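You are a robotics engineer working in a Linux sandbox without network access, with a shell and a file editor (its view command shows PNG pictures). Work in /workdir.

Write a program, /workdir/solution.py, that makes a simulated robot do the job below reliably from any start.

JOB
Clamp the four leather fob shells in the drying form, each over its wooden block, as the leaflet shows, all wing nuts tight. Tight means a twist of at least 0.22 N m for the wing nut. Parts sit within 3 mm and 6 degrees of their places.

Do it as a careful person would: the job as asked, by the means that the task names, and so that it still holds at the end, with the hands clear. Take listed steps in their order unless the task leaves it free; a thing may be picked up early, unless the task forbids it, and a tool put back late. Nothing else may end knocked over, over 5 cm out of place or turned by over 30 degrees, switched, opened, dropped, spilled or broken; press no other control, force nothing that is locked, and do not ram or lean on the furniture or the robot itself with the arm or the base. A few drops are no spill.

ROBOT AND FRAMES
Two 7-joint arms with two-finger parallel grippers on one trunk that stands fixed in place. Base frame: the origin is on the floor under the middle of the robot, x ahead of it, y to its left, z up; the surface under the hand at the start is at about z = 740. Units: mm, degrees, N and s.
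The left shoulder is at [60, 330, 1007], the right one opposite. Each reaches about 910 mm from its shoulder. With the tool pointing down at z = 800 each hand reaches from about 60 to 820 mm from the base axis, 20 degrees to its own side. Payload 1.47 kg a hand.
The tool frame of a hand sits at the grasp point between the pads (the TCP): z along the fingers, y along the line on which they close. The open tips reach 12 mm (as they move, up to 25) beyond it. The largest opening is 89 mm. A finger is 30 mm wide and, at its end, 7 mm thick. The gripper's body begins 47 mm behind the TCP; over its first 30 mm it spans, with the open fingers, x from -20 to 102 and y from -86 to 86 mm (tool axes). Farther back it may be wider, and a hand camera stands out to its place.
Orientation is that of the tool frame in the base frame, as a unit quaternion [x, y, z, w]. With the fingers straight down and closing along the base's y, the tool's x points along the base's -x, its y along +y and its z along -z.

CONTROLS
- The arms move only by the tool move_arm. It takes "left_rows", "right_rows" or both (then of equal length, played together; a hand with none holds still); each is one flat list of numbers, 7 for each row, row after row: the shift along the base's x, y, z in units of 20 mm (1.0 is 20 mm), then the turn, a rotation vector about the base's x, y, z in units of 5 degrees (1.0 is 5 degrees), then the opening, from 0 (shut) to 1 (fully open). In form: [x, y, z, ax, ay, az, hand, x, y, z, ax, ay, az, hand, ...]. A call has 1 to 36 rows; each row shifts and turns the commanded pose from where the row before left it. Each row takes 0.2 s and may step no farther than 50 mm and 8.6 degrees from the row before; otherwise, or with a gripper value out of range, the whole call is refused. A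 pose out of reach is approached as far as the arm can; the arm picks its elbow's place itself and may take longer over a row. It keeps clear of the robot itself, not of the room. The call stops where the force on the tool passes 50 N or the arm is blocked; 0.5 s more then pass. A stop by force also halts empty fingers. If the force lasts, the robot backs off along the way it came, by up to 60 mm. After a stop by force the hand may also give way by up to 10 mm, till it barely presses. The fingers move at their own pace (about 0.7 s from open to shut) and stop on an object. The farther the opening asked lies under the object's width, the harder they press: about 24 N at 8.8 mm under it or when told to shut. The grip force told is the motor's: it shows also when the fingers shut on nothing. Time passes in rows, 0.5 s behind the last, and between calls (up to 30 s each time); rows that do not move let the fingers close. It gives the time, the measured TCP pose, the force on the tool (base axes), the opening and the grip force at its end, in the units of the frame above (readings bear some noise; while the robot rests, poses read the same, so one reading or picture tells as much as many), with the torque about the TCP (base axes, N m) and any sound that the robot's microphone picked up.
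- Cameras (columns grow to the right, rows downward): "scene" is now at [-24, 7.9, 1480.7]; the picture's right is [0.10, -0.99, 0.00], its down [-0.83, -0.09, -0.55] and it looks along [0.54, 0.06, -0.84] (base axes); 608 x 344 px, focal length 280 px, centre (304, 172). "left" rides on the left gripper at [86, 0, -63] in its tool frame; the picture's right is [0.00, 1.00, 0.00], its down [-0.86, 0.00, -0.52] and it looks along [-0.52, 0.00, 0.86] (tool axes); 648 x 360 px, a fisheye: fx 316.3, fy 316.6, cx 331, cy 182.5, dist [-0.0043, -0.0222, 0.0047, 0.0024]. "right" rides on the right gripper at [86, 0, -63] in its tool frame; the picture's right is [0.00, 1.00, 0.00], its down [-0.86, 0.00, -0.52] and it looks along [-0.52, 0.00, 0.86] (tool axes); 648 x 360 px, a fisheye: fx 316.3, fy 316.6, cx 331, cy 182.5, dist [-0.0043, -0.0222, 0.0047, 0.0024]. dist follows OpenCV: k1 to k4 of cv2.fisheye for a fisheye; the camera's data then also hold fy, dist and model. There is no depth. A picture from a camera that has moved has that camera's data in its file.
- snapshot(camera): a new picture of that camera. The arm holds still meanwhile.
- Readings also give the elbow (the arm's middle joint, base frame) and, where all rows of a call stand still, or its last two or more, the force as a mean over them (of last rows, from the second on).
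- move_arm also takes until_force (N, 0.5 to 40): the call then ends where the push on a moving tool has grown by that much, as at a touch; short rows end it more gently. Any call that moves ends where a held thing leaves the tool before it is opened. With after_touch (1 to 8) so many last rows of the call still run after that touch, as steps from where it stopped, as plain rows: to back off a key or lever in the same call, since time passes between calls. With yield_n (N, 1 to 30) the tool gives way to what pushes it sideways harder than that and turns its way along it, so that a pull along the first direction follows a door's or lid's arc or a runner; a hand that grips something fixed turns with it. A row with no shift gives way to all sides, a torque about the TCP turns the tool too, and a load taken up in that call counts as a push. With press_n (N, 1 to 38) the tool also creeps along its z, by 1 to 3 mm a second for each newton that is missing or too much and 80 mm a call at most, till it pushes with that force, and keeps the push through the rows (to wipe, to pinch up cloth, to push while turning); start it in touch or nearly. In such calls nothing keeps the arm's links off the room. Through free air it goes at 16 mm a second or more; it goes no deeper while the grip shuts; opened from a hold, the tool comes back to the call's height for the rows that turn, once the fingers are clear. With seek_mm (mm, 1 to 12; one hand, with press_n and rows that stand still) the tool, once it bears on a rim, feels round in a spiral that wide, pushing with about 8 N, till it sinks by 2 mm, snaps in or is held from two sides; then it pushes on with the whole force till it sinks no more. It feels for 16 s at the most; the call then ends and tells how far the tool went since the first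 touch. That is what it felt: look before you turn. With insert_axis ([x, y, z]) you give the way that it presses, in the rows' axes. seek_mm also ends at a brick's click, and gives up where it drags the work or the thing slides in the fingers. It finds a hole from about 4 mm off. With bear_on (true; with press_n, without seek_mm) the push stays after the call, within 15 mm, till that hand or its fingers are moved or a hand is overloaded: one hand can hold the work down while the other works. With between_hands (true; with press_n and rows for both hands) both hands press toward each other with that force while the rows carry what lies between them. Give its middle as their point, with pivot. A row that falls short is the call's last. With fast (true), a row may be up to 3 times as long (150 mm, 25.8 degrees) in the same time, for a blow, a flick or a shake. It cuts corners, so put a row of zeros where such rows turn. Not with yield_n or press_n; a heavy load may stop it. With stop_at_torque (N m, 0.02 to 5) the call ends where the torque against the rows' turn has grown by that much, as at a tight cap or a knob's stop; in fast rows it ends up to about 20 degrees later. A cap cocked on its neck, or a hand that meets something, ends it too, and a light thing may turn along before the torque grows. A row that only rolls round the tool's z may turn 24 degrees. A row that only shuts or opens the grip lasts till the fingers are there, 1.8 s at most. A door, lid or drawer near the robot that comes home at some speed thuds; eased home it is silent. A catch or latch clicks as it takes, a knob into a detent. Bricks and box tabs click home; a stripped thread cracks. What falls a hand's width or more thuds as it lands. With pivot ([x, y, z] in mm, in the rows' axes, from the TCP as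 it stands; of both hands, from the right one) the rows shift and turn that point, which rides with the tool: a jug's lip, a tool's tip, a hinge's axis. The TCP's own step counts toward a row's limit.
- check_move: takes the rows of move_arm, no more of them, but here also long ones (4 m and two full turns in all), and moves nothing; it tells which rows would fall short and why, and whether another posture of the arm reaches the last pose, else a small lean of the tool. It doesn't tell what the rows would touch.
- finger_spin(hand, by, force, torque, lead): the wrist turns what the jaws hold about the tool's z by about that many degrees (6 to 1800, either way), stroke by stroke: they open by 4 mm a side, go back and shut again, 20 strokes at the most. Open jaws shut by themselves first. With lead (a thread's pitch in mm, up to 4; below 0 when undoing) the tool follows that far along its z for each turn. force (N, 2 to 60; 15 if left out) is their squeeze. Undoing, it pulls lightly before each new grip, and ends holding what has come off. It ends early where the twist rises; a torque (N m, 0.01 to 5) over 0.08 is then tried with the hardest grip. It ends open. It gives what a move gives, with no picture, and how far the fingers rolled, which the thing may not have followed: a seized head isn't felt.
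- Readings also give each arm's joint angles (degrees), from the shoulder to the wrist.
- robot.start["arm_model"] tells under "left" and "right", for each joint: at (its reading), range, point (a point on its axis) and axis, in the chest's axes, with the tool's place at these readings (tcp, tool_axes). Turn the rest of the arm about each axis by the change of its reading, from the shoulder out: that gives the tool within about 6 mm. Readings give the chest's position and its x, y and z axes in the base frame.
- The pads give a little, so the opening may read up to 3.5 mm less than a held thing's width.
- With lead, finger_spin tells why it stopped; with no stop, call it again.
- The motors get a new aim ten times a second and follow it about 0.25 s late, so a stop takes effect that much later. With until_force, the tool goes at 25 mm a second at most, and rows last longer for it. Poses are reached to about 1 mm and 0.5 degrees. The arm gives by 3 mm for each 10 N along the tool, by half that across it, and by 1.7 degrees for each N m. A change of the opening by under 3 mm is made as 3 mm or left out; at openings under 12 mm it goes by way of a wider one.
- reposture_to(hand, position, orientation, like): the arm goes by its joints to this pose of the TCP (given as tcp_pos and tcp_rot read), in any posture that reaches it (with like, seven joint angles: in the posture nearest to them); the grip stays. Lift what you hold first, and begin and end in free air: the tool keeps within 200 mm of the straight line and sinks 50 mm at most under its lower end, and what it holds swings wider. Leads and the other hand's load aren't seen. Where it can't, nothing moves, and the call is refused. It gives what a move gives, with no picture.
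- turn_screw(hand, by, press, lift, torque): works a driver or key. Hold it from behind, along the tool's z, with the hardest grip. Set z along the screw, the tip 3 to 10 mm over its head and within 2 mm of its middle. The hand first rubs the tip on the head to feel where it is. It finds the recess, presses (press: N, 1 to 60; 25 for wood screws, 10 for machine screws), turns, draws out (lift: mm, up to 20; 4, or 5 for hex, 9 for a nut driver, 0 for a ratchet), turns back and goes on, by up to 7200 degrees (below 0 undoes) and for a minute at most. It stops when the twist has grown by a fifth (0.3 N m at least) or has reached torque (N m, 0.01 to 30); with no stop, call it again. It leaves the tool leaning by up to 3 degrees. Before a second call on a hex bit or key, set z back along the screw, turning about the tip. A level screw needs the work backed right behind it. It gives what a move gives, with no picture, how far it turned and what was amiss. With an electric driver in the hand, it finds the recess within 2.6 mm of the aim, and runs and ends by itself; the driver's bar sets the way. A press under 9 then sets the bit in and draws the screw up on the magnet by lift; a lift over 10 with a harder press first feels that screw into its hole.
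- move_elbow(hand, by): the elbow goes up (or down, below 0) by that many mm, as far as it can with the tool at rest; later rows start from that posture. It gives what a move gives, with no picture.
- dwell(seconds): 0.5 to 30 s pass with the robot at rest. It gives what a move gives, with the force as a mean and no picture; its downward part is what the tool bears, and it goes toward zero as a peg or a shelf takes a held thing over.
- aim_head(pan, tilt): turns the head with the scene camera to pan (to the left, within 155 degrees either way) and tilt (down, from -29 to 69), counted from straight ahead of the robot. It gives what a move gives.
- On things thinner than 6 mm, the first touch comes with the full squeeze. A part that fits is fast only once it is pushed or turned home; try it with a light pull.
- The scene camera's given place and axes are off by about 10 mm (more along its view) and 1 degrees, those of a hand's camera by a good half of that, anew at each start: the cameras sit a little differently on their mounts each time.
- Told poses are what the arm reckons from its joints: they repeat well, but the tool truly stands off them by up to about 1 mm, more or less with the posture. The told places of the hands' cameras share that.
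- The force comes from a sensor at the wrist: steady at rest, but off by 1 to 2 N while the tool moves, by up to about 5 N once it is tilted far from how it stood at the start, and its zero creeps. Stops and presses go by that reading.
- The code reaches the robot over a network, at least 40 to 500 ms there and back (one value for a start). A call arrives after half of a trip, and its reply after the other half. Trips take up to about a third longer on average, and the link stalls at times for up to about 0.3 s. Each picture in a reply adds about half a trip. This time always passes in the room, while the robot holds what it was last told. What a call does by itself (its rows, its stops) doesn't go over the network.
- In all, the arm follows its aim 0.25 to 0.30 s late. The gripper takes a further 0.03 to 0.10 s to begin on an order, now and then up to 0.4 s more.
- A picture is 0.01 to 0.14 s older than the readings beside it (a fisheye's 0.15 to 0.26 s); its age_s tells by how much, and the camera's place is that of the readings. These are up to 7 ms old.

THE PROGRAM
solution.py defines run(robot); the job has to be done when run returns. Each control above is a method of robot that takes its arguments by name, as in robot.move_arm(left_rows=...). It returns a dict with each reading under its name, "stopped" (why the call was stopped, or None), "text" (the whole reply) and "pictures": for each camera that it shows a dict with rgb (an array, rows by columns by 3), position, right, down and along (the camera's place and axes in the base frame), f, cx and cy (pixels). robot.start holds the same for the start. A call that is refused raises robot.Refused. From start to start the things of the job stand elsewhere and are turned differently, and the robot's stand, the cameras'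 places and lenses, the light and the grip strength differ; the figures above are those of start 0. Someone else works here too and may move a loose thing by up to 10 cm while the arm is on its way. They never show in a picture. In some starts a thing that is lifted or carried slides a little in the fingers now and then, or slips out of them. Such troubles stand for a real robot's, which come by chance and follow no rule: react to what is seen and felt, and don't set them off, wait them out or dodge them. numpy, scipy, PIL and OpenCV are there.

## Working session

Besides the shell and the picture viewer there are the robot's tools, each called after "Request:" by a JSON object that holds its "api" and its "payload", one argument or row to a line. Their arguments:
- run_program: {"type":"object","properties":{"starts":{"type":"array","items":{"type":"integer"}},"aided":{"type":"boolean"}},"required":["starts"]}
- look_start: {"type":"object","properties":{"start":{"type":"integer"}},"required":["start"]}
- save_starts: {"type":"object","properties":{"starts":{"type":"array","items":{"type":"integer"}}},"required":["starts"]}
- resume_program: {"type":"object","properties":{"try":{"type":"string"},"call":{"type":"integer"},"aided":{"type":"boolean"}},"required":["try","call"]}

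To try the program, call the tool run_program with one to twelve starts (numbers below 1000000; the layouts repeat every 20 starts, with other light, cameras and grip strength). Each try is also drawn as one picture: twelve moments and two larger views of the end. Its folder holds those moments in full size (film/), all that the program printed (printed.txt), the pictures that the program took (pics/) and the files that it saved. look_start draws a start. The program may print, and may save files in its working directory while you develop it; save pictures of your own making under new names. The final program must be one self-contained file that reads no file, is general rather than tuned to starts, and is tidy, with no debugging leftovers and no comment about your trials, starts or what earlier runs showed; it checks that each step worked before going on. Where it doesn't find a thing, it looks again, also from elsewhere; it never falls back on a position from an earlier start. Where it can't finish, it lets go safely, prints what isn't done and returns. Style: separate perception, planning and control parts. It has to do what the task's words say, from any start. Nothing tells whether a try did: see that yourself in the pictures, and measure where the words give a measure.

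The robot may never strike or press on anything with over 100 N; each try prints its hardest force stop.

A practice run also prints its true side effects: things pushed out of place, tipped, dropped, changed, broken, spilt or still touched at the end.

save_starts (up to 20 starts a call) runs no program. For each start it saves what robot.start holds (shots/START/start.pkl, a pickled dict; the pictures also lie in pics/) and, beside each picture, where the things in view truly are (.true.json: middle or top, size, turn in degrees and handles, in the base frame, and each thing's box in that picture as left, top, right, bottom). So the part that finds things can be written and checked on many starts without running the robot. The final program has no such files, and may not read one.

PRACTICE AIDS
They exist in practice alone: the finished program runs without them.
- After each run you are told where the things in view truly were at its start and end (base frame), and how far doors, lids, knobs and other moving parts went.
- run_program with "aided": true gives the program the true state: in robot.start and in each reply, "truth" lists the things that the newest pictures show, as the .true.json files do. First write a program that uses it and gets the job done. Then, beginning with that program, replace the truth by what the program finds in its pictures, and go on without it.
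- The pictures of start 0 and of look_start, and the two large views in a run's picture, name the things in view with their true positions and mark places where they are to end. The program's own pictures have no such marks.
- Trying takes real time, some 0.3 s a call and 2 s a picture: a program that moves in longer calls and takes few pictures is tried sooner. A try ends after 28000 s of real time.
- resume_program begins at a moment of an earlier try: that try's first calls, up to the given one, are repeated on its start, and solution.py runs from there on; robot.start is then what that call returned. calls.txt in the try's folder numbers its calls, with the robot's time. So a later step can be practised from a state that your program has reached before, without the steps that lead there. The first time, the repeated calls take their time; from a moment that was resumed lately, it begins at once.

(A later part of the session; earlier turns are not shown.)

```bash
cd /workdir && sed -n 420,570p src/c_perception.py
```

```text
    for shape in shapes:
        sides = shape.usual_sides + (shape.other_sides if any_side else ())
        for T in search(shape, sides, view, middle, span, covers):
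            sighting = fit(shape, T, [view], LOOSE, (4, 3, 2, 2), covers)
            if sighting.merit > 0.45 and looks_right(sighting, view, covers, on_table):
                found.append(sighting)
    return distinct(found)


def find_large(shape, view, middle, span, covers=(), yaws=None, spread=LEVEL):
    """The base, the frame or the leaflet in a view, or None."""
    guesses = search(shape, shape.usual_sides, view, middle, span, covers, yaws=yaws)
    found = [fit(shape, T, [view], spread, (8, 5, 3, 2), covers) for T in guesses]
    found = [s for s in found if s.merit > 0.4 and looks_right(s, view, covers)]
    return max(found, key=lambda s: s.merit, default=None)


def refit_leaflet(guess, view, covers):
    """The leaflet's pose from a view of its foot, or the guess if that is not seen well."""
    starts = [guess @ pose((x, y, 0)) for x in (-30, -10, 10) for y in (-15, 15)]
    found = [fit(LEAFLET, guess, [view], (20, 20, 0.01, 0.01, 0.01, 2), (14, 8, 4, 2), covers, start=T) for T in starts]
    best = max(found, key=lambda s: s.quality)
    return best.pose if best.quality > 0.7 else guess


def find_stud(over, base_top, view, covers):
    """How far the stud stands from where it is expected, under the pose `over`."""
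    guess = pose((*over[:2, 3], base_top))
    seen = fit_thoroughly(STUD, guess, [view], (0.7, 0.7, 0.1, 0.01, 0.01, 0.01), (3, 2, 2), covers=covers)
    return (seen.pose - guess)[:3, 3] * (1, 1, 0) * (seen.quality > 0.55 and seen.visible > 0.55)


def covers_above(things, level):
    """The portions of upright things (shape, pose) above a level: from overhead, these hide what lies on it."""
    bodies = [carry(T, body) for shape, T in things for body in shape.bodies]
    bodies = [np.maximum(body, (-np.inf, -np.inf, level)) for body in bodies if body[:, 2].max() > level]
    return [(Shape("cover", GREY, bodies), np.eye(4))] if bodies else []


def turned_over(shape, T):
    about_middle = pose(shape.middle, turn(X, 180)) @ pose(-shape.middle)
    return T @ about_middle


def identify(part, views, covers=()):
    """What lies where the part was seen, from close views, or None. Other parts and ways of lying are tried too."""

    def plausible(seen):
        return (norm((seen.centre - part.centre)[:2]) < 30 + part.shape.radius
                and any(looks_right(seen, view, covers) for view in views))

    def rank(seen):
        return seen.merit + 0.03 * (tilt(seen.pose) < 35) + 0.05 * (seen.shape is part.shape)

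    def best_of(guesses, count=1):
        found = [fit(shape, T, views, LOOSE, (10, 6, 4, 2, 2), covers) for shape, T in guesses]
        return list(itertools.islice(filter(plausible, sorted(found, key=rank, reverse=True)), count))

    found = best_of([(part.shape, part.pose)])
    if not found or found[0].merit < 0.8:
        foot, own = (*part.centre[:2], part.shape.bottom(part.pose)), part.shape
        guesses = [(shape, T) for shape in ([FRAME] if own is FRAME else SMALL_PARTS)
                   for T in search(shape, shape.usual_sides + shape.other_sides, views[-1], foot, 30, covers, count=5)]
        guesses += [(own, T) for side in own.usual_sides + own.other_sides + own.rare_sides for view in views
                    for T in search(own, [side], view, foot, 30, covers, count=2)]
        guesses += [(own, shifted(part.pose, nearer * part.sight)) for nearer in (-12, 12, 24)]
        found = best_of([(s.shape, s.pose) for s in found] + guesses, 3)
    found += best_of([(s.shape, turned_over(s.shape, s.pose)) for s in found[:1] if (0, 0, 1) in s.shape.other_sides])
    found = [fit_thoroughly(s.shape, s.pose, views, LOOSE, covers=covers) for s in found]
    best = max((s for s in found if s.merit > 0.5 and plausible(s)), key=rank, default=None)
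    if best and best.shape is WASHER and tilt(best.pose) > 90:
        best.pose = turned_over(WASHER, best.pose)
    return best


def fit_held(shape, grip, view):
    """The held part in the tool frame, given as `grip` before it may have slid or swung between the pads."""
    guess, axes, pads = view.tool @ grip, view.tool[:3, :3], pose((0, 0, fingertip(view.gap) - 5))
    best = fit_thoroughly(shape, guess, [view], (1, 1.5, 2, 1.5, 4, 3), axes=axes)
    if best.merit < 0.72:
        for swung, slid in itertools.product((0, -12, 12, -25, 25), (0, 4, 9)):
            seed = view.tool @ pads @ pose((0, 0, slid), turn(Y, swung)) @ inverse(pads) @ grip
            other = fit(shape, seed, [view], (3, 1.5, 3, 1.5, 6, 3), axes=axes)
            if other.merit > best.merit + 0.05:
                best = other
    best.pose = inverse(view.tool) @ best.pose
    return best


def fit_in_place(shape, guess, view, covers):
    """A part that is expected in its place on the form."""
    return fit_thoroughly(shape, guess, [view], (1.5, 1.5, 1, 1.5, 1.5, 5), covers=covers)


def fit_on_stud(guess, view):
    """A wing nut on its stud, however far it may have turned from the guess."""
    spread, reaches = (1.5, 1.5, 2, 0.3, 0.3, 10), (10, 6, 4, 2, 2)
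    best = fit_thoroughly(NUT, guess, [view], spread, reaches)
    if best.quality < 0.62:
        others = [fit(NUT, guess @ level_pose(0, 0, 0, yaw), [view], spread, reaches) for yaw in range(30, 151, 20)]
        best = max([best] + others, key=lambda s: s.quality + 0.05 * (s is best))
    return best


def calibrate(views, seen, guess, height_spread):
    """Fit the camera's place on its mount, and the frame's pose, to views in which the frame was `seen`."""
    optics, T = views[0].optics, guess
    edges = [Edges(FRAME, FRAME.twin_nearest(S, T), view, view.hidden(), 3) for view, S in zip(views, seen)]
    for number, softness in enumerate((20, 6, 2, 1, 0.7, 0.7)):
        if number >= 3:
            edges = [Edges(FRAME, T, view, view.hidden(), 3) for view in views]

        def misses(step):
            correction = nudged(optics.correction, step[6:])
            return np.concatenate([e.misses(nudged(T, step[:6]), e.view.told @ correction) for e in edges])

        offset = np.r_[difference(T, guess), difference(optics.correction, np.eye(4))]
        spread = (30, 30, height_spread, 0.005, 0.005, 10, 5, 5, 5, 0.6, 0.6, 0.6)
        step = robust_step(misses, np.concatenate([e.strength for e in edges]), offset, spread, softness)
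        T, optics.correction = nudged(T, step[:6]), nudged(optics.correction, step[6:])
    return Sighting(FRAME, T, min(e.agreement(T).mean() for e in edges if len(e.points)), 1.0, 1.0)


BOARD_HEIGHT, UNKNOWN_HEIGHT = 7.0, 30.0


def ground_heights(view, grid, table, covers=()):
    """How high the ground may be over the table, told by its colour, and where the view shows it."""
    tones, known = view.from_above(grid, table, covers)
    tones = blur(tones, 1.0)
    lit = tones[..., 0] > np.log(20)
    mat = lit & (np.linalg.norm(tones[..., 1:] - MAT, axis=2) < 0.09)
    board = lit & (np.linalg.norm(tones[..., 1:] - WOOD, axis=2) < 0.16)
    heights = np.select([mat, board], [0, BOARD_HEIGHT], UNKNOWN_HEIGHT).astype(np.float32)
    thin_seams_removed = cv2.morphologyEx(heights, cv2.MORPH_OPEN, round_kernel(5))
    return np.maximum(thin_seams_removed, np.minimum(heights, BOARD_HEIGHT)), known


def table_corners(view, grid, table):
    """The corners of the rectangle round the mat."""
    heights, known = ground_heights(view, grid, table)
    mat = cv2.morphologyEx(((heights == 0) & known).astype(np.uint8), cv2.MORPH_OPEN, round_kernel(9))
    _, labels, stats, _ = cv2.connectedComponentsWithStats(mat)
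    areas = stats[1:, cv2.CC_STAT_AREA]
    large = np.isin(labels, 1 + np.flatnonzero(areas > 0.05 * areas.max(initial=0)))
    if not large.any():
        return None
    return grid.places(cv2.boxPoints(cv2.minAreaRect(cv2.findNonZero(large.astype(np.uint8)))))
```

```bash
cd /workdir && cat src/d_planning.py
```

```text
# ======================================================================================
# Planning: where there is room, how a part is held, and the way there
# ======================================================================================

SIDES = {"left": 1, "right": -1}
OTHER = {"left": "right", "right": "left"}
SHOULDER = {side: np.array([60.0, 330.0 * sign, 1007.0]) for side, sign in SIDES.items()}
UPPER_ARM, FOREARM, WRIST_OFFSET, HAND_LENGTH, PEDESTAL_RADIUS = 297.7, 351.2, 76.0, 247.0, 85.0
WRIST_POINTS = box((-45, 45), (-45, 45), (-62, 0), 45)
FINGERS_DOWN = np.diag([1.0, -1.0, -1.0])
WALL_HEIGHT = 2000.0
UPRIGHT = 35  # A part that is tilted less than this stands on its foot.
LEAN_RANGE = (-20, 85)
DETOUR = 60.0  # The cost of putting a part down to take it anew.
MOST_HELD_UP = 8.0  # Fingers that are stopped farther than this from their aim do not get the part.
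ROW_SHIFT, ROW_TURN = 45.0, 8.0


def hand_pose(place, facing, lean=0.0):
    """Fingers down, with the camera on the side `facing`. A lean swings the fingers to that side."""
    return pose(place, turn(Z, facing) @ FINGERS_DOWN @ turn(Y, lean))


def facing_of(tool):
    return azimuth(tool[:3, 1]) + 90


def bearing(side, place):
    return azimuth(np.asarray(place)[:2] - SHOULDER[side][:2])


def twist_of(side, tool):
    """How far the hand is turned from facing away from its shoulder."""
    return wrap(facing_of(tool) - bearing(side, tool[:3, 3]))


def posture(side, tool):
    """With the elbow up: how near the arm is to its limits of reach, bend and roll (1 is at them), and its wrist."""
    along = tool[:3, 2]
    root = tool[:3, 3] - HAND_LENGTH * along - SHOULDER[side]
    offset = unit(root * (1, 1, 0))
    for _ in range(4):
        wrist = root - WRIST_OFFSET * offset
        stretch = norm(wrist)
        cosine = (FOREARM ** 2 + stretch ** 2 - UPPER_ARM ** 2) / (2 * FOREARM * stretch)
        slope = np.arcsin(wrist[2] / stretch) - np.arccos(min(cosine, 1)) - np.radians(12.75)
        forearm = unit(wrist * (1, 1, 0)) * np.cos(slope) + Z * np.sin(slope)
        offset = unit(forearm - along * (forearm @ along))
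    bend, roll = angle_between(forearm, along), azimuth(offset @ tool[:3, :3]) * SIDES[side]
    loads = [(stretch - 560) / 78, (220 - stretch) / 95, (45 - bend) / 27, (roll - 90) / 78, (-roll - 90) / 62]
    return np.maximum(loads, 0), SHOULDER[side] + wrist


@dataclass
class Hold:
    """A part between the fingers: its pose in the tool frame, its width there, and where it lay."""

    shape: Shape
    grip: np.ndarray
    width: float
    origin: np.ndarray

    def tool_for(self, T):
        return T @ inverse(self.grip)

    @property
    def points(self):
        return carry(self.grip, box(*zip(self.shape.points.min(0), self.shape.points.max(0)), 10))

    @property
    def depth(self):
        """How far the fingertips reach past the part's nearest point."""
        return fingertip(self.width) - carry(self.grip, self.shape.points)[:, 2].min()

    @property
    def upright(self):
        """Whether the part stands about upright when the fingers point down."""
        return angle_between(self.grip[:3, 2], -Z) < UPRIGHT

    def put_down_leans(self):
        """Leans of the hand at which the part, let go, ends upright, or else on its side, or else as it is.

        Yields the detours that are then needed in all, and the leans with their costs.
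        """
        up = self.grip[:3, 2]
        righting = (np.degrees(np.arctan2(up[0], -up[2])) + 110) % 360 - 110
        for detours, (best_tilt, slack) in enumerate(filter(None, [(0, self.shape.topple), self.shape.on_side]), 1):
            wanted = righting - best_tilt
            leans = np.unique(np.clip(wanted - np.linspace(0, slack, 5), *LEAN_RANGE))
            leans = [(lean, 8 * ((wanted - lean) / slack) ** 2) for lean in leans if abs(wanted - lean) < slack + 0.1]
            if leans and abs(up[1]) < 0.5:
                yield detours, leans
        yield 3, [(0.0, 0.0)]


class World:
    """What is known of the table and the things on it."""

    def __init__(self):
        self.table = TABLE_HEIGHT
        self.grid = Grid((-150, -1100), (1400, 1100), 3.0)
        self.ground = np.full((self.grid.rows, self.grid.columns), UNKNOWN_HEIGHT, np.float32)
        self.walls = np.zeros_like(self.ground)
        self.fences = []  # A point and the outward normal of each wall.
        self.corners = self.base = self.leaflet = None
        self.parking = {}  # For each side, where its hand waits while the other one works.
        self.loose = []  # Sightings of the parts that are yet to be fitted.
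        self.fitted = {}  # For each filled place, its part's pose in the base's frame.

    def open_places(self, shape):
        return [place for place in PLACES if place.shape is shape and place not in self.fitted]

    def fitted_things(self):
        return [(place.shape, self.base @ T) for place, T in self.fitted.items()]

    def things(self, without=None):
        large = [(shape, T) for shape, T in ((BASE, self.base), (LEAFLET, self.leaflet)) if T is not None]
        return large + self.fitted_things() + [(s.shape, s.pose) for s in self.loose if s is not without]

    def fence_in(self, corners):
        """Take all beyond the table's sides and far edge for a wall, and mark the arms' pedestals."""
        self.corners, self.walls = corners.astype(np.float32), np.zeros_like(self.ground)
        normals = edge_normals(corners)
        normals *= np.sign(((corners - corners.mean(0)) * normals).sum(1, keepdims=True))
        self.fences = [(corner, normal) for corner, normal in zip(corners, normals) if normal[0] > normals[:, 0].min()]
        places = self.grid.all_places(0)[..., :2]
        self.walls[self.wall_distance(places) < 10] = WALL_HEIGHT
        for shoulder in SHOULDER.values():
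            self.walls[np.linalg.norm(places - shoulder[:2], axis=2) < PEDESTAL_RADIUS] = WALL_HEIGHT

    def wall_distance(self, places):
        return np.min([(corner - places) @ normal for corner, normal in self.fences], axis=0, initial=np.inf)

    def map_ground(self, view):
        heights, known = ground_heights(view, self.grid, self.table, self.things())
        sight = self.grid.all_places(self.table) - view.eye
        known &= np.linalg.norm(sight[..., :2], axis=2) < -1.7 * sight[..., 2]
        self.ground[known] = heights[known]

    def note(self, sightings):
        """Take in newly seen loose parts. Of two accounts of one spot, the clearer stays."""
        self.loose = distinct([part for part in sightings if self.may_be_loose(part)] + self.loose)

    def may_be_loose(self, part):
        """Whether the part is on the table, and is neither a fitted one nor lies where a stud stands."""
        fitted = [part.centre - shape.centre(T) for shape, T in self.fitted_things() if shape is part.shape]
        stud_distance = np.linalg.norm(carry(inverse(self.base), part.centre)[:2] - STUDS, axis=1).min()
        return (cv2.pointPolygonTest(self.corners, part.centre[:2].tolist(), True) > -15
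                and not any(norm(offset[:2]) < 8 and offset[2] < 6 for offset in fitted)
                and (stud_distance > 9 or tilt(part.pose) < UPRIGHT))

    def forget(self, part):
        self.loose = [s for s in self.loose if s is not part]

    def vacate(self, part):
        """Note that a loose part has been picked up, which leaves the ground under it bare."""
        self.forget(part)
        height = BOARD_HEIGHT * (part.shape.bottom(part.pose) > self.table + BOARD_HEIGHT / 2)
        bare = np.zeros_like(self.ground)
        fill_hull(bare, self.grid.pixels(carry(part.pose, part.shape.points)), 1)
        self.ground[bare > 0] = height

    def over_form(self, point):
        return np.all(np.abs(carry(inverse(self.base), point)[:2]) < BASE.points.max(0)[:2])

    @property
    def form_top(self):
        """The middle of the base's top face, or of the frame's once that is on."""
        return self.base[:3, 3] + Z * FRAME_TOP * (STEPS["frame"][0] in self.fitted)


class Relief:
    """The heights of all that a hand might meet: `close` for the fingers, `wide` with a margin all round."""

    def __init__(self, world, without=None):
        self.world, self.grid = world, world.grid
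        things = np.zeros_like(world.ground)
        bodies = [carry(T, body) for shape, T in world.things(without) for body in shape.bodies]
        for body in sorted(bodies, key=lambda points: points[:, 2].max()):
            fill_hull(things, self.grid.pixels(body), float(body[:, 2].max() - world.table))
        boards = np.minimum(world.ground, BOARD_HEIGHT)
        self.close = world.table + np.maximum(cv2.dilate(things, round_kernel(3)), boards)
        self.wide = world.table + cv2.dilate(np.maximum.reduce([things, world.ground, world.walls]), round_kernel(7))

    def heights_under(self, points, heights):
        cells = np.clip(np.round(self.grid.pixels(points)).astype(int), 0, (self.grid.columns - 1, self.grid.rows - 1))
        return heights[cells[..., 1], cells[..., 0]]

    def room(self, points, heights):
        return (points[:, 2] - self.heights_under(points, heights)).min()

    def arm_room(self, tool, wrist, more_points=np.zeros((0, 3))):
        points = np.vstack([carry(tool, HAND_POINTS), carry(tool, more_points), wrist + WRIST_POINTS])
        return self.room(points, self.wide)

    def crowds(self, side, tool, wrist):
        """Whether the hand comes near the other arm, which is parked over the line from its shoulder to its hand."""
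        other = OTHER[side]
        parked = np.linspace(SHOULDER[other], self.world.parking[other][:3, 3], 10)[:, None, :2]
        hand = np.array([tool[:3, 3], carry(tool, (0, 0, -HAND_LENGTH)), wrist])[:, :2]
        distances = np.linalg.norm(parked - hand, axis=2)
        return distances.min() < 220 or distances[0, 0] < 280 or SIDES[side] * tool[1, 3] < -230

    def cost(self, side, tool):
        """How awkward the pose is for the arm; infinite if it is out of reach or there is no room for the hand."""
        loads, wrist = posture(side, tool)
        room = self.arm_room(tool, wrist) if loads.max() <= 1 and not self.crowds(side, tool, wrist) else -1
        elbow_room = self.world.wall_distance(wrist[:2])
        strain = loads.sum() + 20 * np.sum(loads ** 5)
        return strain + max(25 - room, 0) / 3 + max(220 - elbow_room, 0) / 12 if room >= 0 else np.inf

    def free_spots(self, radius, spacing=14):
        """Places on the mat with nothing within the radius."""
        distance = cv2.distanceTransform((self.wide <= self.world.table).astype(np.uint8), cv2.DIST_L2, 3)
        rows, columns = np.nonzero(distance[::spacing, ::spacing] * self.grid.cell > radius)
        return self.grid.places(np.c_[columns, rows] * spacing)


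def cheapest(options):
    """Of tuples that begin with a cost, the cheapest that is possible, or None."""
    return min((option for option in options if option[0] < np.inf), key=lambda option: option[0], default=None)


def rows_between(a, b):
    step = difference(b, a)
    return int(np.ceil(max(norm(step[:3]) / ROW_SHIFT, norm(step[3:]) / ROW_TURN)))


def blend(side, start, goal):
    """Poses from start to goal that keep off the shoulder and never wind the wrist through its limit."""
    ends = (start, goal)
    twists = np.array([twist_of(side, T) for T in ends])
    leans = np.array([to_rotvec(hand_pose(0, facing_of(T))[:3, :3].T @ T[:3, :3]) for T in ends])
    inner = min(280, *(norm(T[:2, 3] - SHOULDER[side][:2]) for T in ends))
    turned = abs(twists[1] - twists[0] + wrap(bearing(side, goal[:3, 3]) - bearing(side, start[:3, 3])))
    count = max(rows_between(start, goal), int(np.hypot(turned, norm(leans[1] - leans[0])) / ROW_TURN + 1))
    poses = []
    for share in np.linspace(0, 1, count + 1):
        weights = np.array([1 - share, share])
        place = weights @ [start[:3, 3], goal[:3, 3]]
        outward = (place - SHOULDER[side]) * (1, 1, 0)
        place += unit(outward) * max(inner - norm(outward), 0)
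        poses.append(hand_pose(place, bearing(side, place) + weights @ twists) @ pose(0, from_rotvec(weights @ leans)))
    return poses


def drawn_in(side, tool, by):
    """The pose with the fingers straight down, nearer to the shoulder by that much."""
    outward = (tool[:3, 3] - SHOULDER[side]) * (1, 1, 0)
    return hand_pose(tool[:3, 3] - unit(outward) * min(by, norm(outward) - 280), facing_of(tool))


def route(side, start, goal, carried, relief, margin=15.0):
    """Poses that take the tool and the carried points up, across and down again."""
    allowed = max(1.05, *(posture(side, T)[0].max() for T in (start, goal)))
    ceiling = max(start[2, 3], goal[2, 3], relief.world.table + 260)
    options = []
    for by in (None, 0, 120, 260):
        stations = [start, goal] if by is None else [start, drawn_in(side, start, by), drawn_in(side, goal, by), goal]
        way = [T for a, b in zip(stations, stations[1:]) for T in blend(side, a, b)]
        needs = np.array([T[2, 3] + margin - relief.arm_room(T, posture(side, T)[1], carried) for T in way])
        level = needs[needs <= ceiling].max(initial=0)
        way = [shifted(T, Z * max(level - T[2, 3], 0)) for T in way]
        faults = np.sum(needs > ceiling) + sum(posture(side, T)[0].max() > allowed for T in way)
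        options.append((100 * faults + len(way) + level / 20, way))
    way = cheapest(options)[1]
    rise = way[:1] * 2 if rows_between(start, way[0]) and way[0][2, 3] > start[2, 3] + 2 else []
    descent = [way[-1], goal] if way[-1][2, 3] > goal[2, 3] + 2 else [goal]
    return rise + way[1:-1] + (way[-1:] if len(descent) > 1 else []) + descent


def parking(side, relief):
    """A pose that leaves the form and the scene camera's view free."""
    headings = SIDES[side] * np.arange(25, -6, -10)
    poses = [hand_pose((*(SHOULDER[side] + 350 * heading_vector(h))[:2], 980), h) for h in headings]
    beside = box((-60, 60), (-130, 130), (0, 0), 20)
    return next((T for T in poses if relief.room(carry(T, beside), relief.wide) > 0), poses[-1])


def clear_of_table(side, tool, world):
    """A pose over all things, from which the arm can swing to its parking place."""
    heading = min(bearing(side, tool[:3, 3]), bearing(side, world.parking[side][:3, 3]), key=lambda h: SIDES[side] * h)
    place = SHOULDER[side] + np.clip(norm((tool[:3, 3] - SHOULDER[side])[:2]), 380, 520) * heading_vector(heading)
    return hand_pose((*place[:2], world.table + 190), heading + twist_of(side, tool))


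def aimed(target, distance, facing, lean):
    """The tool's pose when its camera looks at the target from that distance."""
    camera = hand_pose(0, facing, lean) @ CAMERA_MOUNT
    return hand_pose(np.asarray(target) - camera[:3, 3] - distance * camera[:3, 2], facing, lean)


def viewpoint(side, relief, target, distance, facing, lean=0.0):
    """Cost and pose for a look at the target, as near to the facing and lean as is easy, or None."""
    options = []
    for turned, leaned in itertools.product(range(-180, 180, 30), (0, 15, -15, 30, 45)):
        tool = aimed(target, distance, facing + turned, lean + leaned)
        fingers_free = relief.room(carry(tool, finger_points(FULL_GAP)), relief.wide) > 10
        options.append((relief.cost(side, tool) + abs(turned) / 20 + abs(leaned) / 4 if fingers_free else np.inf, tool))
    return cheapest(options)


def side_step(side, relief, tool, distance=75.0):
    """A pose beside this one for a second look."""
    steps = [tool[:3, :3] @ direction * (1, 1, 0) for direction in (Y, -Y, (Y - X) / 1.4, (-Y - X) / 1.4)]
    poses = [shifted(tool, distance * step) for step in steps]
    return (cheapest((relief.cost(side, T) + k / 2, T) for k, T in enumerate(poses)) or (0, tool))[1]


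@dataclass
class Grasp:
    side: str
    tool: np.ndarray
    hold: Hold
    opening: float
    cost: float
    cramped: float  # The share of the cost that comes from things under the fingers.
    detours: int = 0


@dataclass
class Drag:
    """A slide of a part under the tips of the shut fingers."""

    side: str
    tool: np.ndarray
    shift: np.ndarray
    cramped: float  # As that of the grasp which it makes possible.


def pinch(part, approach, height, ahead, lean):
    """The tool's pose and the part's width, for fingers that go along the approach's z to a height over the foot."""
    local = carry(inverse(approach) @ part.pose, part.shape.points)
    depth = local[:, 2].max() - height
    between = local[(np.abs(local[:, 0] - ahead) < 15) & (local[:, 2] < depth), 1]
    width, middle = np.ptp(between), (between.min() + between.max()) / 2
    tip = pose((ahead, middle, depth - 5 * abs(np.sin(np.radians(lean)))), turn(Y, lean))
    return approach @ tip @ pose((10 * np.sign(lean), 0, -fingertip(width))), width


def holds(part):
    """Cost, tool pose and width for each way to take the part so that it sits firmly between the pads."""
    shape, T = part.shape, part.pose
    standing = tilt(T) < (10 if shape is WASHER else UPRIGHT)
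    if shape in (FRAME, WASHER):
        styles = [(0, 0, 0), (0, 25, 14), (0, -18, 14)] if shape is WASHER else [(0, 0, 0)]
    elif standing:
        styles = [(0, 0, 0), (0.35, 0, 10), (-0.35, 0, 10), (0, 25, 14), (0, -18, 14)]
    else:
        styles = [(0.8 if tilt(T) < 135 else 0, 0, 0), (0.4, -30, 18), (0, 0, 14), (0, 25, 14)]
    closings = [(T[:3, :3] @ heading_vector(heading), cost) for heading, cost in shape.closings]
    if shape in (NUT, WASHER) and not standing:
        closings = [(unit(T[:3, 0] * (1, 1, 0) if shape is NUT else np.cross(Z, T[:3, 2])), 0)]
    choices = list(itertools.product(closings, styles))
    if shape is not WASHER and UPRIGHT <= tilt(T) < 135:
        along_axis = (unit(T[:3, 2] * (1, 1, 0)), 10)
        choices += [(along_axis, style) for style in ([(0, 0, 0)] if shape is NUT else styles)]
    height = shape.grip_height + FLANGE * (shape.dome is not None) if standing else 0.5
    for ((across, cost), (offset, lean, more)), sign in itertools.product(choices, (1, -1)):
        if abs(across[2]) < 0.6:
            down = -T[:3, 2] if standing else unit(across * across[2] - Z)
            axes = np.column_stack([np.cross(sign * across, down), sign * across, down])
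            approach = pose(carry(T, shape.waist if standing else shape.middle), axes)
            length = np.ptp(carry(T, shape.points) @ axes[:, 0])
            yield cost + more, *pinch(part, approach, height, offset * length / 2, lean)


def plan_placing(side, hold, place, relief, bias=lambda side, tool: 0):
    """Cost and pose in the base's frame for putting the held part straight into its place, or None."""
    if not hold.upright:
        return None
    tools = [hold.tool_for(relief.world.base @ T) for T in place.poses()]
    return cheapest((relief.cost(side, tool) + bias(side, tool), T) for tool, T in zip(tools, place.poses()))


def stand_off(place, tool):
    """From where a held part is lined up with its place, so that it hides little of what guides it."""
    behind = 12 * heading_vector(facing_of(tool)) if place.on_stud else 90 * X * (place.shape is FRAME)
    return Z * (place.entry + 20) - behind


def possible_grasps(part, ways, relief, bias):
    """The ways of holding the part that an arm can carry out, cheapest first. The relief leaves the part out."""
    grasps = []
    for (cost, tool, width), side in itertools.product(ways, SIDES):
        cost += relief.cost(side, tool) + bias(side, tool) if width < FULL_GAP - 8 else np.inf
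        if cost < np.inf:
            hold = Hold(part.shape, inverse(tool) @ part.pose, width, part.pose)
            openings = np.minimum(width + np.array([16, 12, 8]), FULL_GAP)
            lost = np.maximum([-relief.room(carry(tool, finger_points(gap)), relief.close) for gap in openings], 0)
            cramped = (0, 2, 4) + 0.7 * lost + 4 * np.maximum(lost - 5, 0) + 20 * np.minimum(lost / hold.depth, 1) ** 2
            cramped += 2 * DETOUR * (lost > MOST_HELD_UP)
            grasps.append(Grasp(side, tool, hold, openings[cramped.argmin()], cost + cramped.min(), cramped.min()))
    return sorted(grasps, key=lambda grasp: grasp.cost)


def plan_grasp(part, place, relief, bias=lambda side, tool: 0):
    """The best way to take the part for this place, or None."""
    best = None
    for grasp in possible_grasps(part, holds(part), relief, bias):
        if best is None or grasp.cost < best.cost:
            placing = plan_placing(grasp.side, grasp.hold, place, relief)
            grasp.detours = 0 if placing else next(grasp.hold.put_down_leans())[0]
            grasp.cost += placing[0] if placing else DETOUR * grasp.detours
            best = grasp if best is None or grasp.cost < best.cost else best
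    return best


def plan_drag(part, place, relief, bias):
    """How to slide an awkwardly lying part to where it is more easily taken, or None."""
    points = carry(part.pose, part.shape.points)
    crest = points[points[:, 2] > points[:, 2].max() - 1.5]
    top = np.r_[crest.mean(0)[:2], crest[:, 2].max()]
    core = (points[::5] + part.centre) / 2
    level = min(relief.heights_under(top, relief.close), points[:, 2].min() + 4)
    ends = []
    for heading, distance in itertools.product(range(0, 360, 15), (20, 32, 45)):
        shift = distance * heading_vector(heading)
        track = relief.heights_under(core + np.linspace(0, shift, 10)[:, None], relief.close) - level
        grasp = track.min() > -BOARD_HEIGHT - 1 and plan_grasp(part.moved(shift), place, relief)
        if grasp:
            ends.append((grasp.cost + distance / 5 + 60 * np.maximum(track, 0).mean(), shift, grasp.cramped))
    for _, shift, cramped in sorted(ends, key=lambda end: end[0])[:6]:
        options = []
        for side, facing, lean in itertools.product(SIDES, range(0, 360, 15), (0, 25, -20)):
            tool = hand_pose(top, facing, lean) @ pose((13 * np.sign(lean), 0, -fingertip(0)))
            way = [shifted(tool, share * shift) for share in (0, 0.5, 1)]
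            lost = max(2 - relief.room(carry(T, finger_points(0)), relief.close) for T in way)
            cost = max(relief.cost(side, T) for T in way) + bias(side, tool) if lost < 8 else np.inf
            options.append((cost + 3 * max(lost, 0) + abs(lean) / 3, Drag(side, tool, shift, cramped)))
        if cheapest(options):
            return cheapest(options)[1]
    return None


def run_up(tool, gap, least, relief):
    """The pose, at least so far back along the fingers, from which they have to feel their way in."""
    starts = [tool @ pose((0, 0, -back)) for back in np.arange(least, least + 45, 3)]
    return next((T for T in starts if relief.room(carry(T, finger_points(gap)), relief.close) > 2), starts[-1])


def settled(shape, T, level):
    """How a part that is let go in this pose comes to lie."""
    up = T[:3, 2]
    lies = Z if tilt(T) < shape.topple + 1 else unit(up * (1, 1, 0)) if shape.on_side and tilt(T) < 135 else -Z
    return shape.resting(swing(up, lies) @ T[:3, :3], level, shape.centre(T))


def put_down_spots(side, tool, hold, relief):
    """Points of free mat within the hand's reach, near to it and to the form; failing that, where the part lay."""
    world, shape = relief.world, hold.shape
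    for spare in (22, 8):
        spots = [spot for spot in at_height(relief.free_spots(shape.radius + spare), world.table)
                 if relief.cost(side, hand_pose(spot + 30 * Z, bearing(side, spot))) < np.inf]
        if len(spots) >= 3:
            return sorted(spots, key=lambda spot: norm(spot - tool[:3, 3]) + norm(spot - world.base[:3, 3]))[:40]
    return spots + [np.r_[shape.centre(hold.origin)[:2], shape.bottom(hold.origin)]]


def plan_put_down(side, tool, hold, place, relief):
    """The tool's pose for setting the held part down, so that it can be taken better, or None."""
    world, shape, fingers = relief.world, hold.shape, finger_points(hold.width)
    spots, plans = put_down_spots(side, tool, hold, relief), []
    for detours, leans in hold.put_down_leans():
        options = []
        for (lean, cost), spot, twist in itertools.product(leans, spots, range(-140, 141, 20)):
            turned = hand_pose(0, bearing(side, spot) + twist, lean) @ hold.grip
            goal = hold.tool_for(shape.resting(turned[:3, :3], spot[2], spot))
            drop = max(spot[2] - carry(goal, fingers)[:, 2].min(), 0)
            if shape is not NUT:  # That one would tumble.
                drop = max(spot[2] + 8 - carry(goal, HAND_POINTS)[:, 2].min(), drop)
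            goal = shifted(goal, Z * drop)
            way = (apart(goal, tool) + apart(goal, world.base)) / 150 + abs(twist - twist_of(side, tool)) / 90
            options.append((relief.cost(side, goal) + cost + drop + way, goal))
        for rank, (cost, goal) in enumerate(sorted(options, key=lambda option: option[0])[:120]):
            if cost == np.inf or (rank > 15 and plans and cheapest(plans)[0] < DETOUR * detours):
                break
            grasp = plan_grasp(Sighting(shape, settled(shape, goal @ hold.grip, world.table)), place, relief)
            plans.append((cost + (grasp.cost if grasp else 5 * DETOUR), goal))
        if plans and cheapest(plans)[0] < DETOUR * detours:
            break
    return cheapest(plans)[1] if plans else None


@dataclass
class NutGrip:
    """A way to hold a wing nut on its stud."""

    facing: float  # Of the hand, from the line of the wings.
    width: float
    height: float  # Of the fingertips over the base.


BY_TIPS = NutGrip(90, WING_SPAN, WASHER_TOP + HUB_HEIGHT)
BY_FLATS = NutGrip(0, WING_THICKNESS + 1, STUD_HEIGHT + 2)


def turning_pose(stud, facing, grip=BY_TIPS):
    """The hand on a wing nut; `stud` is the stud's point in the base's top face."""
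    return hand_pose(stud + Z * (grip.height + fingertip(grip.width)), facing)


def plan_strokes(place, relief, bias=lambda side, tool: 0):
    """Cost, side and the facing at which the half turns of a wing nut end, or None."""
    stud = carry(relief.world.base, place.pose[:3, 3] * (1, 1, 0))
    options = []
    for side, twist in itertools.product(SIDES, range(-150, -29, 20)):
        sweep = [turning_pose(stud, bearing(side, stud) + twist + more) for more in range(0, 181, 20)]
        options.append((max(relief.cost(side, T) for T in sweep) + bias(side, sweep[0]), side, facing_of(sweep[0])))
    return cheapest(options)


def plan_pull(world):
    """How far the base has to come toward the robot so that the hands can work at all of its studs."""
    for distance in range(0, 41, 5):
        moved = copy.copy(world)
        moved.base = shifted(world.base, -X * distance)
        relief = Relief(moved)
        plans = [plan_strokes(place, relief) for place in STEPS["wing nuts"]]
        if all(plan and plan[0] < 6 for plan in plans):
            break
    return distance
```

```bash
cd /workdir && cat src/e_control.py && sed -n 1,330p src/f_job.py
```

```text
# ======================================================================================
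# Control: the moves of one arm
# ======================================================================================

STILL = np.zeros(6)
FASTEST_ROLL = 22.5  # Degrees a row.
CONTACT_FORCE = 10.0  # More than the load and the sensor's error can account for.


class Setback(Exception):
    """A step did not go as planned, but may be tried again."""


class Shortfall(Setback):
    """An arm could not follow its way in the posture that it had."""


class Impasse(Exception):
    """The job cannot go on."""


class Arm:
    """One arm with its hand and camera."""

    def __init__(self, robot, side):
        self.robot, self.side, self.optics = robot, side, Optics()
        self.hold, self.opening = None, FULL_GAP
        self.offset = STILL  # From the told pose to the one that the camera's data give.
        self._read(robot.start)

    def _read(self, reply):
        names = ("tcp_pos", "tcp_rot", "finger_gap", "ft_force", "ft_torque", "elbow")
        place, rotation, self.gap, self.force, self.torque, self.elbow = (reply[f"{self.side}_{n}"] for n in names)
        self.told = pose(place, Rotation.from_quat(rotation).as_matrix())

    @property
    def pose(self):
        return nudged(self.told, self.offset)

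    def _call(self, control, **arguments):
        """Tells why the call was stopped, or None."""
        try:
            reply = getattr(self.robot, control)(**arguments)
        except self.robot.Refused as refusal:
            raise Setback(f"the {self.side} arm refused a move: {refusal}") from refusal
        self._read(reply)
        if self.hold and self.gap < 2:
            name, self.hold = self.hold.shape.name, None
            raise Setback(f"the {name} slipped out of the fingers")
        return reply["stopped"]

    def _play(self, steps, **options):
        opening = min(self.opening / FULL_GAP, 1)
        rows = [float(number) for step in steps for number in (*step[:3] / 20, *step[3:] / 5, opening)]
        return self._call("move_arm", **{self.side + "_rows": rows}, **options)

    @property
    def carried(self):
        """Points of the fingers and of what they hold, in the tool frame."""
        if self.hold:
            return np.vstack([finger_points(self.gap), self.hold.points])
        return np.vstack([finger_points(self.gap), finger_points(self.opening)])

    def reposture(self, goal):
        """Go to a pose that faces away from the shoulder, with the elbow up and the wrist unwound."""
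        shoulder_turn = -SIDES[self.side] * bearing(self.side, goal[:3, 3])
        self._call("reposture_to", hand=self.side, position=goal[:3, 3].tolist(),
                   orientation=Rotation.from_matrix(goal[:3, :3]).as_quat().tolist(),
                   like=[shoulder_turn, -14, 0, 129, 0, 65, 0])

    def raise_elbow(self):
        """Bring the elbow back over the arm if it has wandered aside, where it costs reach and might meet a wall."""
        wrist = posture(self.side, self.pose)[1] - SHOULDER[self.side]
        if abs((self.elbow - SHOULDER[self.side]) @ unit(np.cross(Z, wrist))) > 55:
            self._call("move_elbow", hand=self.side, by=150)

    def follow(self, poses, within=3.0):
        """Go through the poses in free air, and come to rest within so many mm and degrees of the last."""
        for _ in range(3):
            steps = []
            for start, goal in zip([self.pose] + poses, poses):
                count = max(rows_between(start, goal), 1)
                steps += [difference(goal, start) / count] * count
            for leg in np.array_split(steps + [STILL], len(steps) // 14 + 1):
                stopped = self._play(leg)
                if norm(self.force) > CONTACT_FORCE:
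                    raise Setback(f"the {self.side} hand met something on its way")
                if len(leg) > 5:
                    self.raise_elbow()
                if stopped:
                    raise (Shortfall if "blocked" in stopped else Setback)(f"the {self.side} arm was {stopped}")
            poses = poses[-1:]
            miss = np.linalg.norm(difference(poses[0], self.pose).reshape(2, 3), axis=1).max()
            if miss < within or miss > 25:
                break
        if miss > within + 2:
            raise Shortfall(f"the {self.side} arm fell short")

    def rise(self, height):
        start = self.pose
        self.follow([shifted(start, Z * up) for up in np.linspace(0, height, int(height / 15) + 2)[1:]], within=10)

    def feel(self, goal, force):
        """Go slowly to the goal. Tells whether a touch ended the move first."""
        step = difference(goal, self.pose)
        count = min(int(max(norm(step[:3]), norm(step[3:])) / 3 + 1), 36)
        return self._play([step / count] * count, until_force=force) is not None

    def bear_down(self, force, **options):
        self._play([STILL] * 2, press_n=force, insert_axis=[0, 0, -1], **options)

    def wipe(self, shift, force):
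        """Go sideways while bearing down."""
        count = int(norm(shift) / 3 + 1)
        self._play([STILL] * 3 + [np.r_[shift / count, 0, 0, 0]] * count, press_n=force, insert_axis=[0, 0, -1])

    def grip(self, width):
        """Close the fingers on something of this width, or fail."""
        self.open(0)
        if abs(self.gap - width) > 4.5:
            raise Setback(f"the fingers closed to {self.gap:.0f} mm, not {width:.0f} mm")

    def open(self, gap):
        self.hold, self.opening = None, gap
        self._play([STILL])

    def roll(self, degrees, pace=FASTEST_ROLL, sink=0.0, **options):
        """Turn about the upright tool's axis. Tells whether the move was stopped."""
        count = int(np.clip(np.ceil(abs(degrees) / pace), 1, 36))
        axis = -self.pose[:3, 2]
        return self._play([np.r_[-sink * Z, degrees * axis] / count] * count, **options) is not None

    def strain(self, degrees):
        """Turn a little against what is held, and rest. Gives the torque about the upright axis."""
        self._play([np.r_[0, 0, 0, -degrees * self.pose[:3, 2]], STILL, STILL])
        return self.torque[2]

    def look(self):
        view = View(self.robot.snapshot(camera=self.side)["pictures"][self.side], self.optics, self.gap)
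        self.offset = difference(view.tool, self.told)
        return view


# ======================================================================================
# The job
# ======================================================================================

FRAME_PLACE, NUT_PLACES = STEPS["frame"][0], STEPS["wing nuts"]
SNUG, TIGHT = 0.12, 0.37  # N m. Each nut is taken well past the 0.22 asked for, as its neighbours relieve it.
NUT_STIFFNESS, GRIP_STIFFNESS = 0.011, 0.06  # N m gained in a degree while a seated nut turns, and while it stands.
SLACK = 0.8  # Left under each wing nut until all four are on, since one alone would lever the frame up.
THREADED = STUD_HEIGHT - LEAD_IN - 2.5  # A wing nut lower than this cannot come off its stud.
ATTEMPTS = 24


class Workplace:
    """Moves the arms about the table, and keeps what is known of it up to date."""

    def __init__(self, robot):
        self.robot, self.world, self.head = robot, World(), Optics()
        self.arms = {side: Arm(robot, side) for side in SIDES}
        self.arm = None  # The arm that is out over the table. The other one is parked.
        self.doubts = []  # Points at which a sighting came to nothing.

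    def use(self, side):
        if self.arm and self.arm.side != side:
            self.park()
        self.arm = self.arms[side]
        return self.arm

    def move(self, goal, within):
        arm = self.arm
        arm.follow(route(arm.side, arm.pose, goal, arm.carried, Relief(self.world)), within)

    def park(self):
        """Take the arm out of the way. It swings by its joints, which keeps its elbow off a wall beside the table."""
        arm, goal = self.arm, self.world.parking[self.arm.side]
        if rows_between(arm.pose, goal) > 1:
            retry(lambda: self.move(clear_of_table(arm.side, arm.pose, self.world), 15), 3)
            try:
                arm.reposture(goal)
            except Setback:
                self.move(goal, 15)

    def travel(self, goal, within=3.0):
        try:
            self.move(goal, within)
        except Shortfall:
            self.park()
            self.move(goal, within)

    def effort(self, side, tool):
        """The cost of getting a hand to this pose."""
        if side == self.arm.side:
            return abs(twist_of(side, tool) - twist_of(side, self.arm.pose)) / 90
        return np.inf if self.arm.hold else 4.0

    def look_at(self, target, distance, lean, facing=None, sides=tuple(SIDES)):
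        """A view of the target from the hand that gets there most easily."""
        relief, options = Relief(self.world), []
        for side in sides:
            wanted = facing_of(self.arms[side].pose) if facing is None else facing
            cost, tool = viewpoint(side, relief, target, distance, wanted, lean) or (np.inf, None)
            options.append((cost + self.effort(side, tool) if tool is not None else cost, side, tool))
        if not cheapest(options):
            raise Setback("no hand can look there")
        _, side, tool = cheapest(options)
        arm = self.use(side)
        arm.opening = arm.opening if arm.hold else FULL_GAP
        self.travel(tool, within=15)
        return arm.look()

    def set_up(self):
        world = self.world
        corners = table_corners(View(self.robot.start["pictures"]["scene"], self.head), world.grid, world.table)
        if corners is not None:
            world.fence_in(corners)
        self.stow()
        self.overlook()
        self.stow()
        for side in ("right", "left"):
            self.use(side)
            retry(self.calibrate, 3)
            retry(self.locate_form, 3)
            for aside in (150, 300, 450):
                self.survey(carry(world.base, (-SIDES[side] * aside, -60, 0)), SMALL_PARTS, any_side=False)

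    def stow(self):
        """Choose where the hands wait, as far as the walls are known, and bring both there."""
        for side, arm in self.arms.items():
            self.world.parking[side] = parking(side, Relief(self.world))
            arm.reposture(self.world.parking[side])

    def overlook(self):
        """Find the table, the frame, the base and the leaflet with the head's camera."""
        world = self.world
        for pan, tilt_down in ((0, 52), (15, 45), (-15, 45), (0, 62), (0, 38)):
            self.robot.aim_head(pan=pan, tilt=tilt_down)
            view = View(self.robot.snapshot(camera="scene")["pictures"]["scene"], self.head)
            middle = (500, 0, world.table)
            frame = find_large(FRAME, view, middle, 450)
            base = frame and find_large(BASE, view, middle, 450, [(FRAME, frame.pose)])
            leaflet = base and find_large(LEAFLET, view, base.pose[:3, 3] + (250, 0, -BASE_THICKNESS), 350,
                                          [(FRAME, frame.pose), (BASE, base.pose)], (-40, 41), (25, 25, 3, 0.1, 1, 6))
            if leaflet:
                world.loose = [frame]
                world.leaflet = level_pose(*leaflet.pose[:2, 3], world.table, azimuth(leaflet.pose[:3, 0]))
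                world.base = BASE.twin_nearest(base.pose, level_pose(0, 0, 0, -90))
                world.fence_in(table_corners(view, world.grid, world.table))
                world.map_ground(view)
                return
        raise Impasse("the drying form, its frame and the leaflet were not all found")

    def calibrate(self):
        """Learn how the hand's camera sits from four views of the frame, and the frame's height from a touch."""
        arm, world = self.arm, self.world
        arm.optics.correction = np.eye(4)
        frame = next(part for part in world.loose if part.shape is FRAME)
        views, seen = [], []
        for twist, lean, along in ((-100, 10, 0), (-30, -5, 70), (40, 25, -70), (110, 5, 0)):
            target = carry(frame.pose, (along, 0, FRAME_THICKNESS))
            views.append(self.look_at(target, 215, lean, bearing(arm.side, target) + twist, [arm.side]))
            found = find_large(FRAME, views[-1], (*frame.pose[:2, 3], world.table), 130, spread=(20, 20, 5, 1, 1, 6))
            if found is None:
                raise Setback("the frame was not seen")
            seen.append(found.pose)
            frame.pose = level_pose(*found.pose[:2, 3], world.table, azimuth(found.pose[:3, 0]))
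        frame.pose = calibrate(views, seen, frame.pose, 3.0).pose
        world.table = self.touch(frame.pose) - FRAME_THICKNESS
        result = calibrate(views, [frame.pose] * 4, shifted(frame.pose, Z * (world.table - frame.pose[2, 3])), 0.02)
        if result.quality < 0.6:
            raise Setback("the views of the frame do not agree")
        frame.pose = result.pose

    def touch(self, frame):
        """The height of the frame's top, felt with shut fingers at its nearer end."""
        arm = self.arm
        spot = min(carry(frame, [(x, 0, FRAME_THICKNESS) for x in (-101, 101)]),
                   key=lambda point: abs(norm((point - SHOULDER[arm.side])[:2]) - 450))
        tool = hand_pose(spot + Z * fingertip(0), bearing(arm.side, spot) + 60)
        arm.opening = 0
        self.travel(shifted(tool, 14 * Z))
        if not arm.feel(shifted(tool, -8 * Z), 4):
            raise Setback("the frame was not felt")
        arm.bear_down(4)
        height = arm.pose[2, 3] - fingertip(0)
        arm.rise(20)
        return height

    def held_covers(self):
        hold = self.arm.hold
        return [(hold.shape, self.arm.pose @ hold.grip)] if hold else []

    def stud_covers(self, shape):
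        """A washer is the one part of which the studs hide much."""
        return [(FITTINGS, self.world.base)] if shape is WASHER else []

    def track_form(self, view, span=0):
        """Bring the form's pose up to date from a close view, or from a full one if it may have moved by a span.

        Tells whether it was seen.
        """
        world = self.world
        framed = FRAME_PLACE in world.fitted
        shape, local = (FRAME, world.fitted[FRAME_PLACE]) if framed else (BASE, np.eye(4))
        covers = self.held_covers() + [(s, T) for s, T in world.fitted_things() if not framed or s in (WASHER, NUT)]
        guess = shifted(world.base, Z * (world.table + BASE_THICKNESS - world.base[2, 3])) @ local
        seen = fit(shape, guess, [view], (3, 3, 0.3, 0.01, 0.01, 1.5), covers=covers)
        if seen.quality < 0.7 and span:
            foot = (*guess[:2, 3], shape.bottom(guess))
            found = find_large(shape, view, foot, span, self.held_covers(), spread=(20, 20, 0.3, 0.01, 0.01, 6))
            seen = found and fit(shape, shape.twin_nearest(found.pose, guess), [view], (3, 3, 0.3, 0.01, 0.01, 1.5),
                                 covers=self.held_covers())
        if seen and seen.quality >= 0.5:
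            world.base = (seen.pose if span else tempered(seen, guess, view, covers)) @ inverse(local)
            return True
        return False

    def locate_form(self):
        """Look down on the whole form and at the leaflet behind it."""
        world = self.world
        for distance in (260, 340):
            view = self.look_at(world.base[:3, 3], distance, 15, sides=[self.arm.side])
            if self.track_form(view, span=140):
                world.leaflet = refit_leaflet(world.leaflet, view, self.held_covers() + [(BASE, world.base)])
                if not self.arm.hold:
                    world.map_ground(view)
                return view
        raise Setback("the form was not seen")

    def survey(self, target, shapes, any_side=True, distance=320):
        """Look for loose parts round the target, on the table and on the form."""
        world = self.world
        outward = np.copysign(90, target[1] - world.base[1, 3])
        try:
            view = self.look_at((*target[:2], world.table), distance, 18, facing=outward)
        except Setback:
            return
        large = [(shape, T) for shape, T in world.things() if shape in (BASE, FRAME, LEAFLET)]
        world.note(spot(shapes, view, (*target[:2], world.table + BOARD_HEIGHT / 2), 0.75 * distance, large, any_side))
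        if any_side and norm(target[:2] - world.base[:2, 3]) < 200:
            covers = [(FITTINGS, world.base), (LEAFLET, world.leaflet)]
            found = spot(shapes, view, world.form_top, 140, covers, on_table=False)
            world.note([part for part in found if world.over_form(part.centre)])
        world.map_ground(view)

    def find(self, place, near):
        """A loose part for the place. The table is looked over, from `near` outward, until enough of them are known."""
        world, shape = self.world, place.shape
        wanted = len(world.open_places(shape))
        targets = [carry(world.base, (x, y, 0)) for x in range(-500, 501, 200) for y in (-200, 0, 200)]
        for target in sorted(targets + [world.base[:3, 3]], key=lambda point: norm((point - near)[:2])):
            if sum(part.shape is shape and self.credence(part) > 0.57 for part in world.loose) >= wanted:
                break
            self.survey(target, [shape])
        parts = [part for part in world.loose if part.shape is shape]
        if not parts:
            raise Impasse(f"no {shape.name} was found")

        def remoteness(part):
            way = -500 if apart(part.pose, world.base @ place.pose) < 10 else apart(part.pose, world.base)
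            return way + 3000 * max(0.7 - self.credence(part), 0) + 50 * self.doubts_about(part)

        return min(parts, key=remoteness)

    def doubts_about(self, part):
        return sum(norm((point - part.centre)[:2]) < 20 for point in self.doubts)

    def credence(self, part):
        return part.merit - 0.06 * self.doubts_about(part)


def retry(step, attempts):
    for left in reversed(range(attempts)):
        try:
            return step()
        except Setback:
            if not left:
                raise


class Job(Workplace):
    """The steps of the leaflet, each one checked."""

    def __init__(self, robot):
        super().__init__(robot)
        self.tried = []  # For each drag and each failed grasp, where the part lay and the tool's pose.
        self.tight = set()

    def do(self):
        self.set_up()
        retry(self.draw_base_near, 3)
        for step in ("blocks", "shells", "frame", "washers"):
            self.complete(STEPS[step])
        for place in NUT_PLACES:
            self.install(place)
        self.tighten()

    def complete(self, places):
        """Fill the places, and look them over."""
        for _ in range(3):
            for place in places:
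                self.install(place)
            view = retry(self.locate_form, 3)
            if all([self.confirm(place, view) for place in places]):
                return
        raise Impasse(f"one {places[0].shape.name} does not stay in its place")

    def draw_base_near(self):
        """Where a stud is out of reach, take the base by two pins and slide it toward the robot."""
        world, distance = self.world, plan_pull(self.world)
        if distance < 10:
            return
        pins = [carry(SEATS[k][1], (x, 0, 0)) for k, x in ((0, -PIN_OFFSET["oval"]), (3, PIN_OFFSET["square"]))]
        span = norm(pins[0] - pins[1]) + 2 * PIN_RADIUS
        self.locate_form()
        tool = world.base @ hand_pose(np.mean(pins, axis=0) + Z * (3 + fingertip(span)), 90)
        arm = self.use(min(SIDES, key=lambda side: Relief(world).cost(side, tool) + self.effort(side, tool)))
        arm.opening = span + 9
        try:
            self.travel(shifted(tool, 14 * Z))
            arm.feel(tool, 5)
            arm.grip(span)
            arm.feel(shifted(arm.pose, -X * distance), 35)
        finally:
            world.base = shifted(world.base, (arm.pose - tool)[:3, 3] * (1, 1, 0))
            self.let_go()
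        self.locate_form()

    def install(self, place):
        """Get a part into the place, trying anew after each setback."""
        world, near = self.world, self.world.base[:3, 3]
        for _ in range(ATTEMPTS):
            try:
                if place not in world.fitted:
                    self.fetch(self.find(place, near), place)
                if place in world.fitted:
                    if place.shape is NUT and world.fitted[place][2, 3] > WASHER_TOP + 3 * SLACK:
                        self.screw(place, WASHER_TOP + SLACK)
                    return
            except Setback as setback:
                print(f"Trying again, as {setback}.")
                near = self.arm.pose[:3, 3]
                self.recover(place)
        raise Impasse(f"one {place.shape.name} could not be fitted")

    def fetch(self, part, place):
        """Take the part and fit it, or set it down so that it can be taken better."""
        part = self.examine(part, place)
        if part is None:
            return
        for other in self.world.open_places(part.shape):
            home = self.home_of(part, other)
            if home is not None:
                self.world.forget(part)
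                self.world.fitted[other] = home
                return
        way = self.choose_way(part, place)
        if isinstance(way, Drag):
            self.drag(part, way)
            return
        self.take(part, way)
        if way.detours:
            self.put_down(place)
        else:
            self.insert(place)

    def choose_way(self, part, place):
        """A grasp for the part, or a drag first where it lies awkwardly."""
        relief = Relief(self.world, without=part)
        failed = [tool for where, tool in self.tried if norm((where - part.centre)[:2]) < 14]
```

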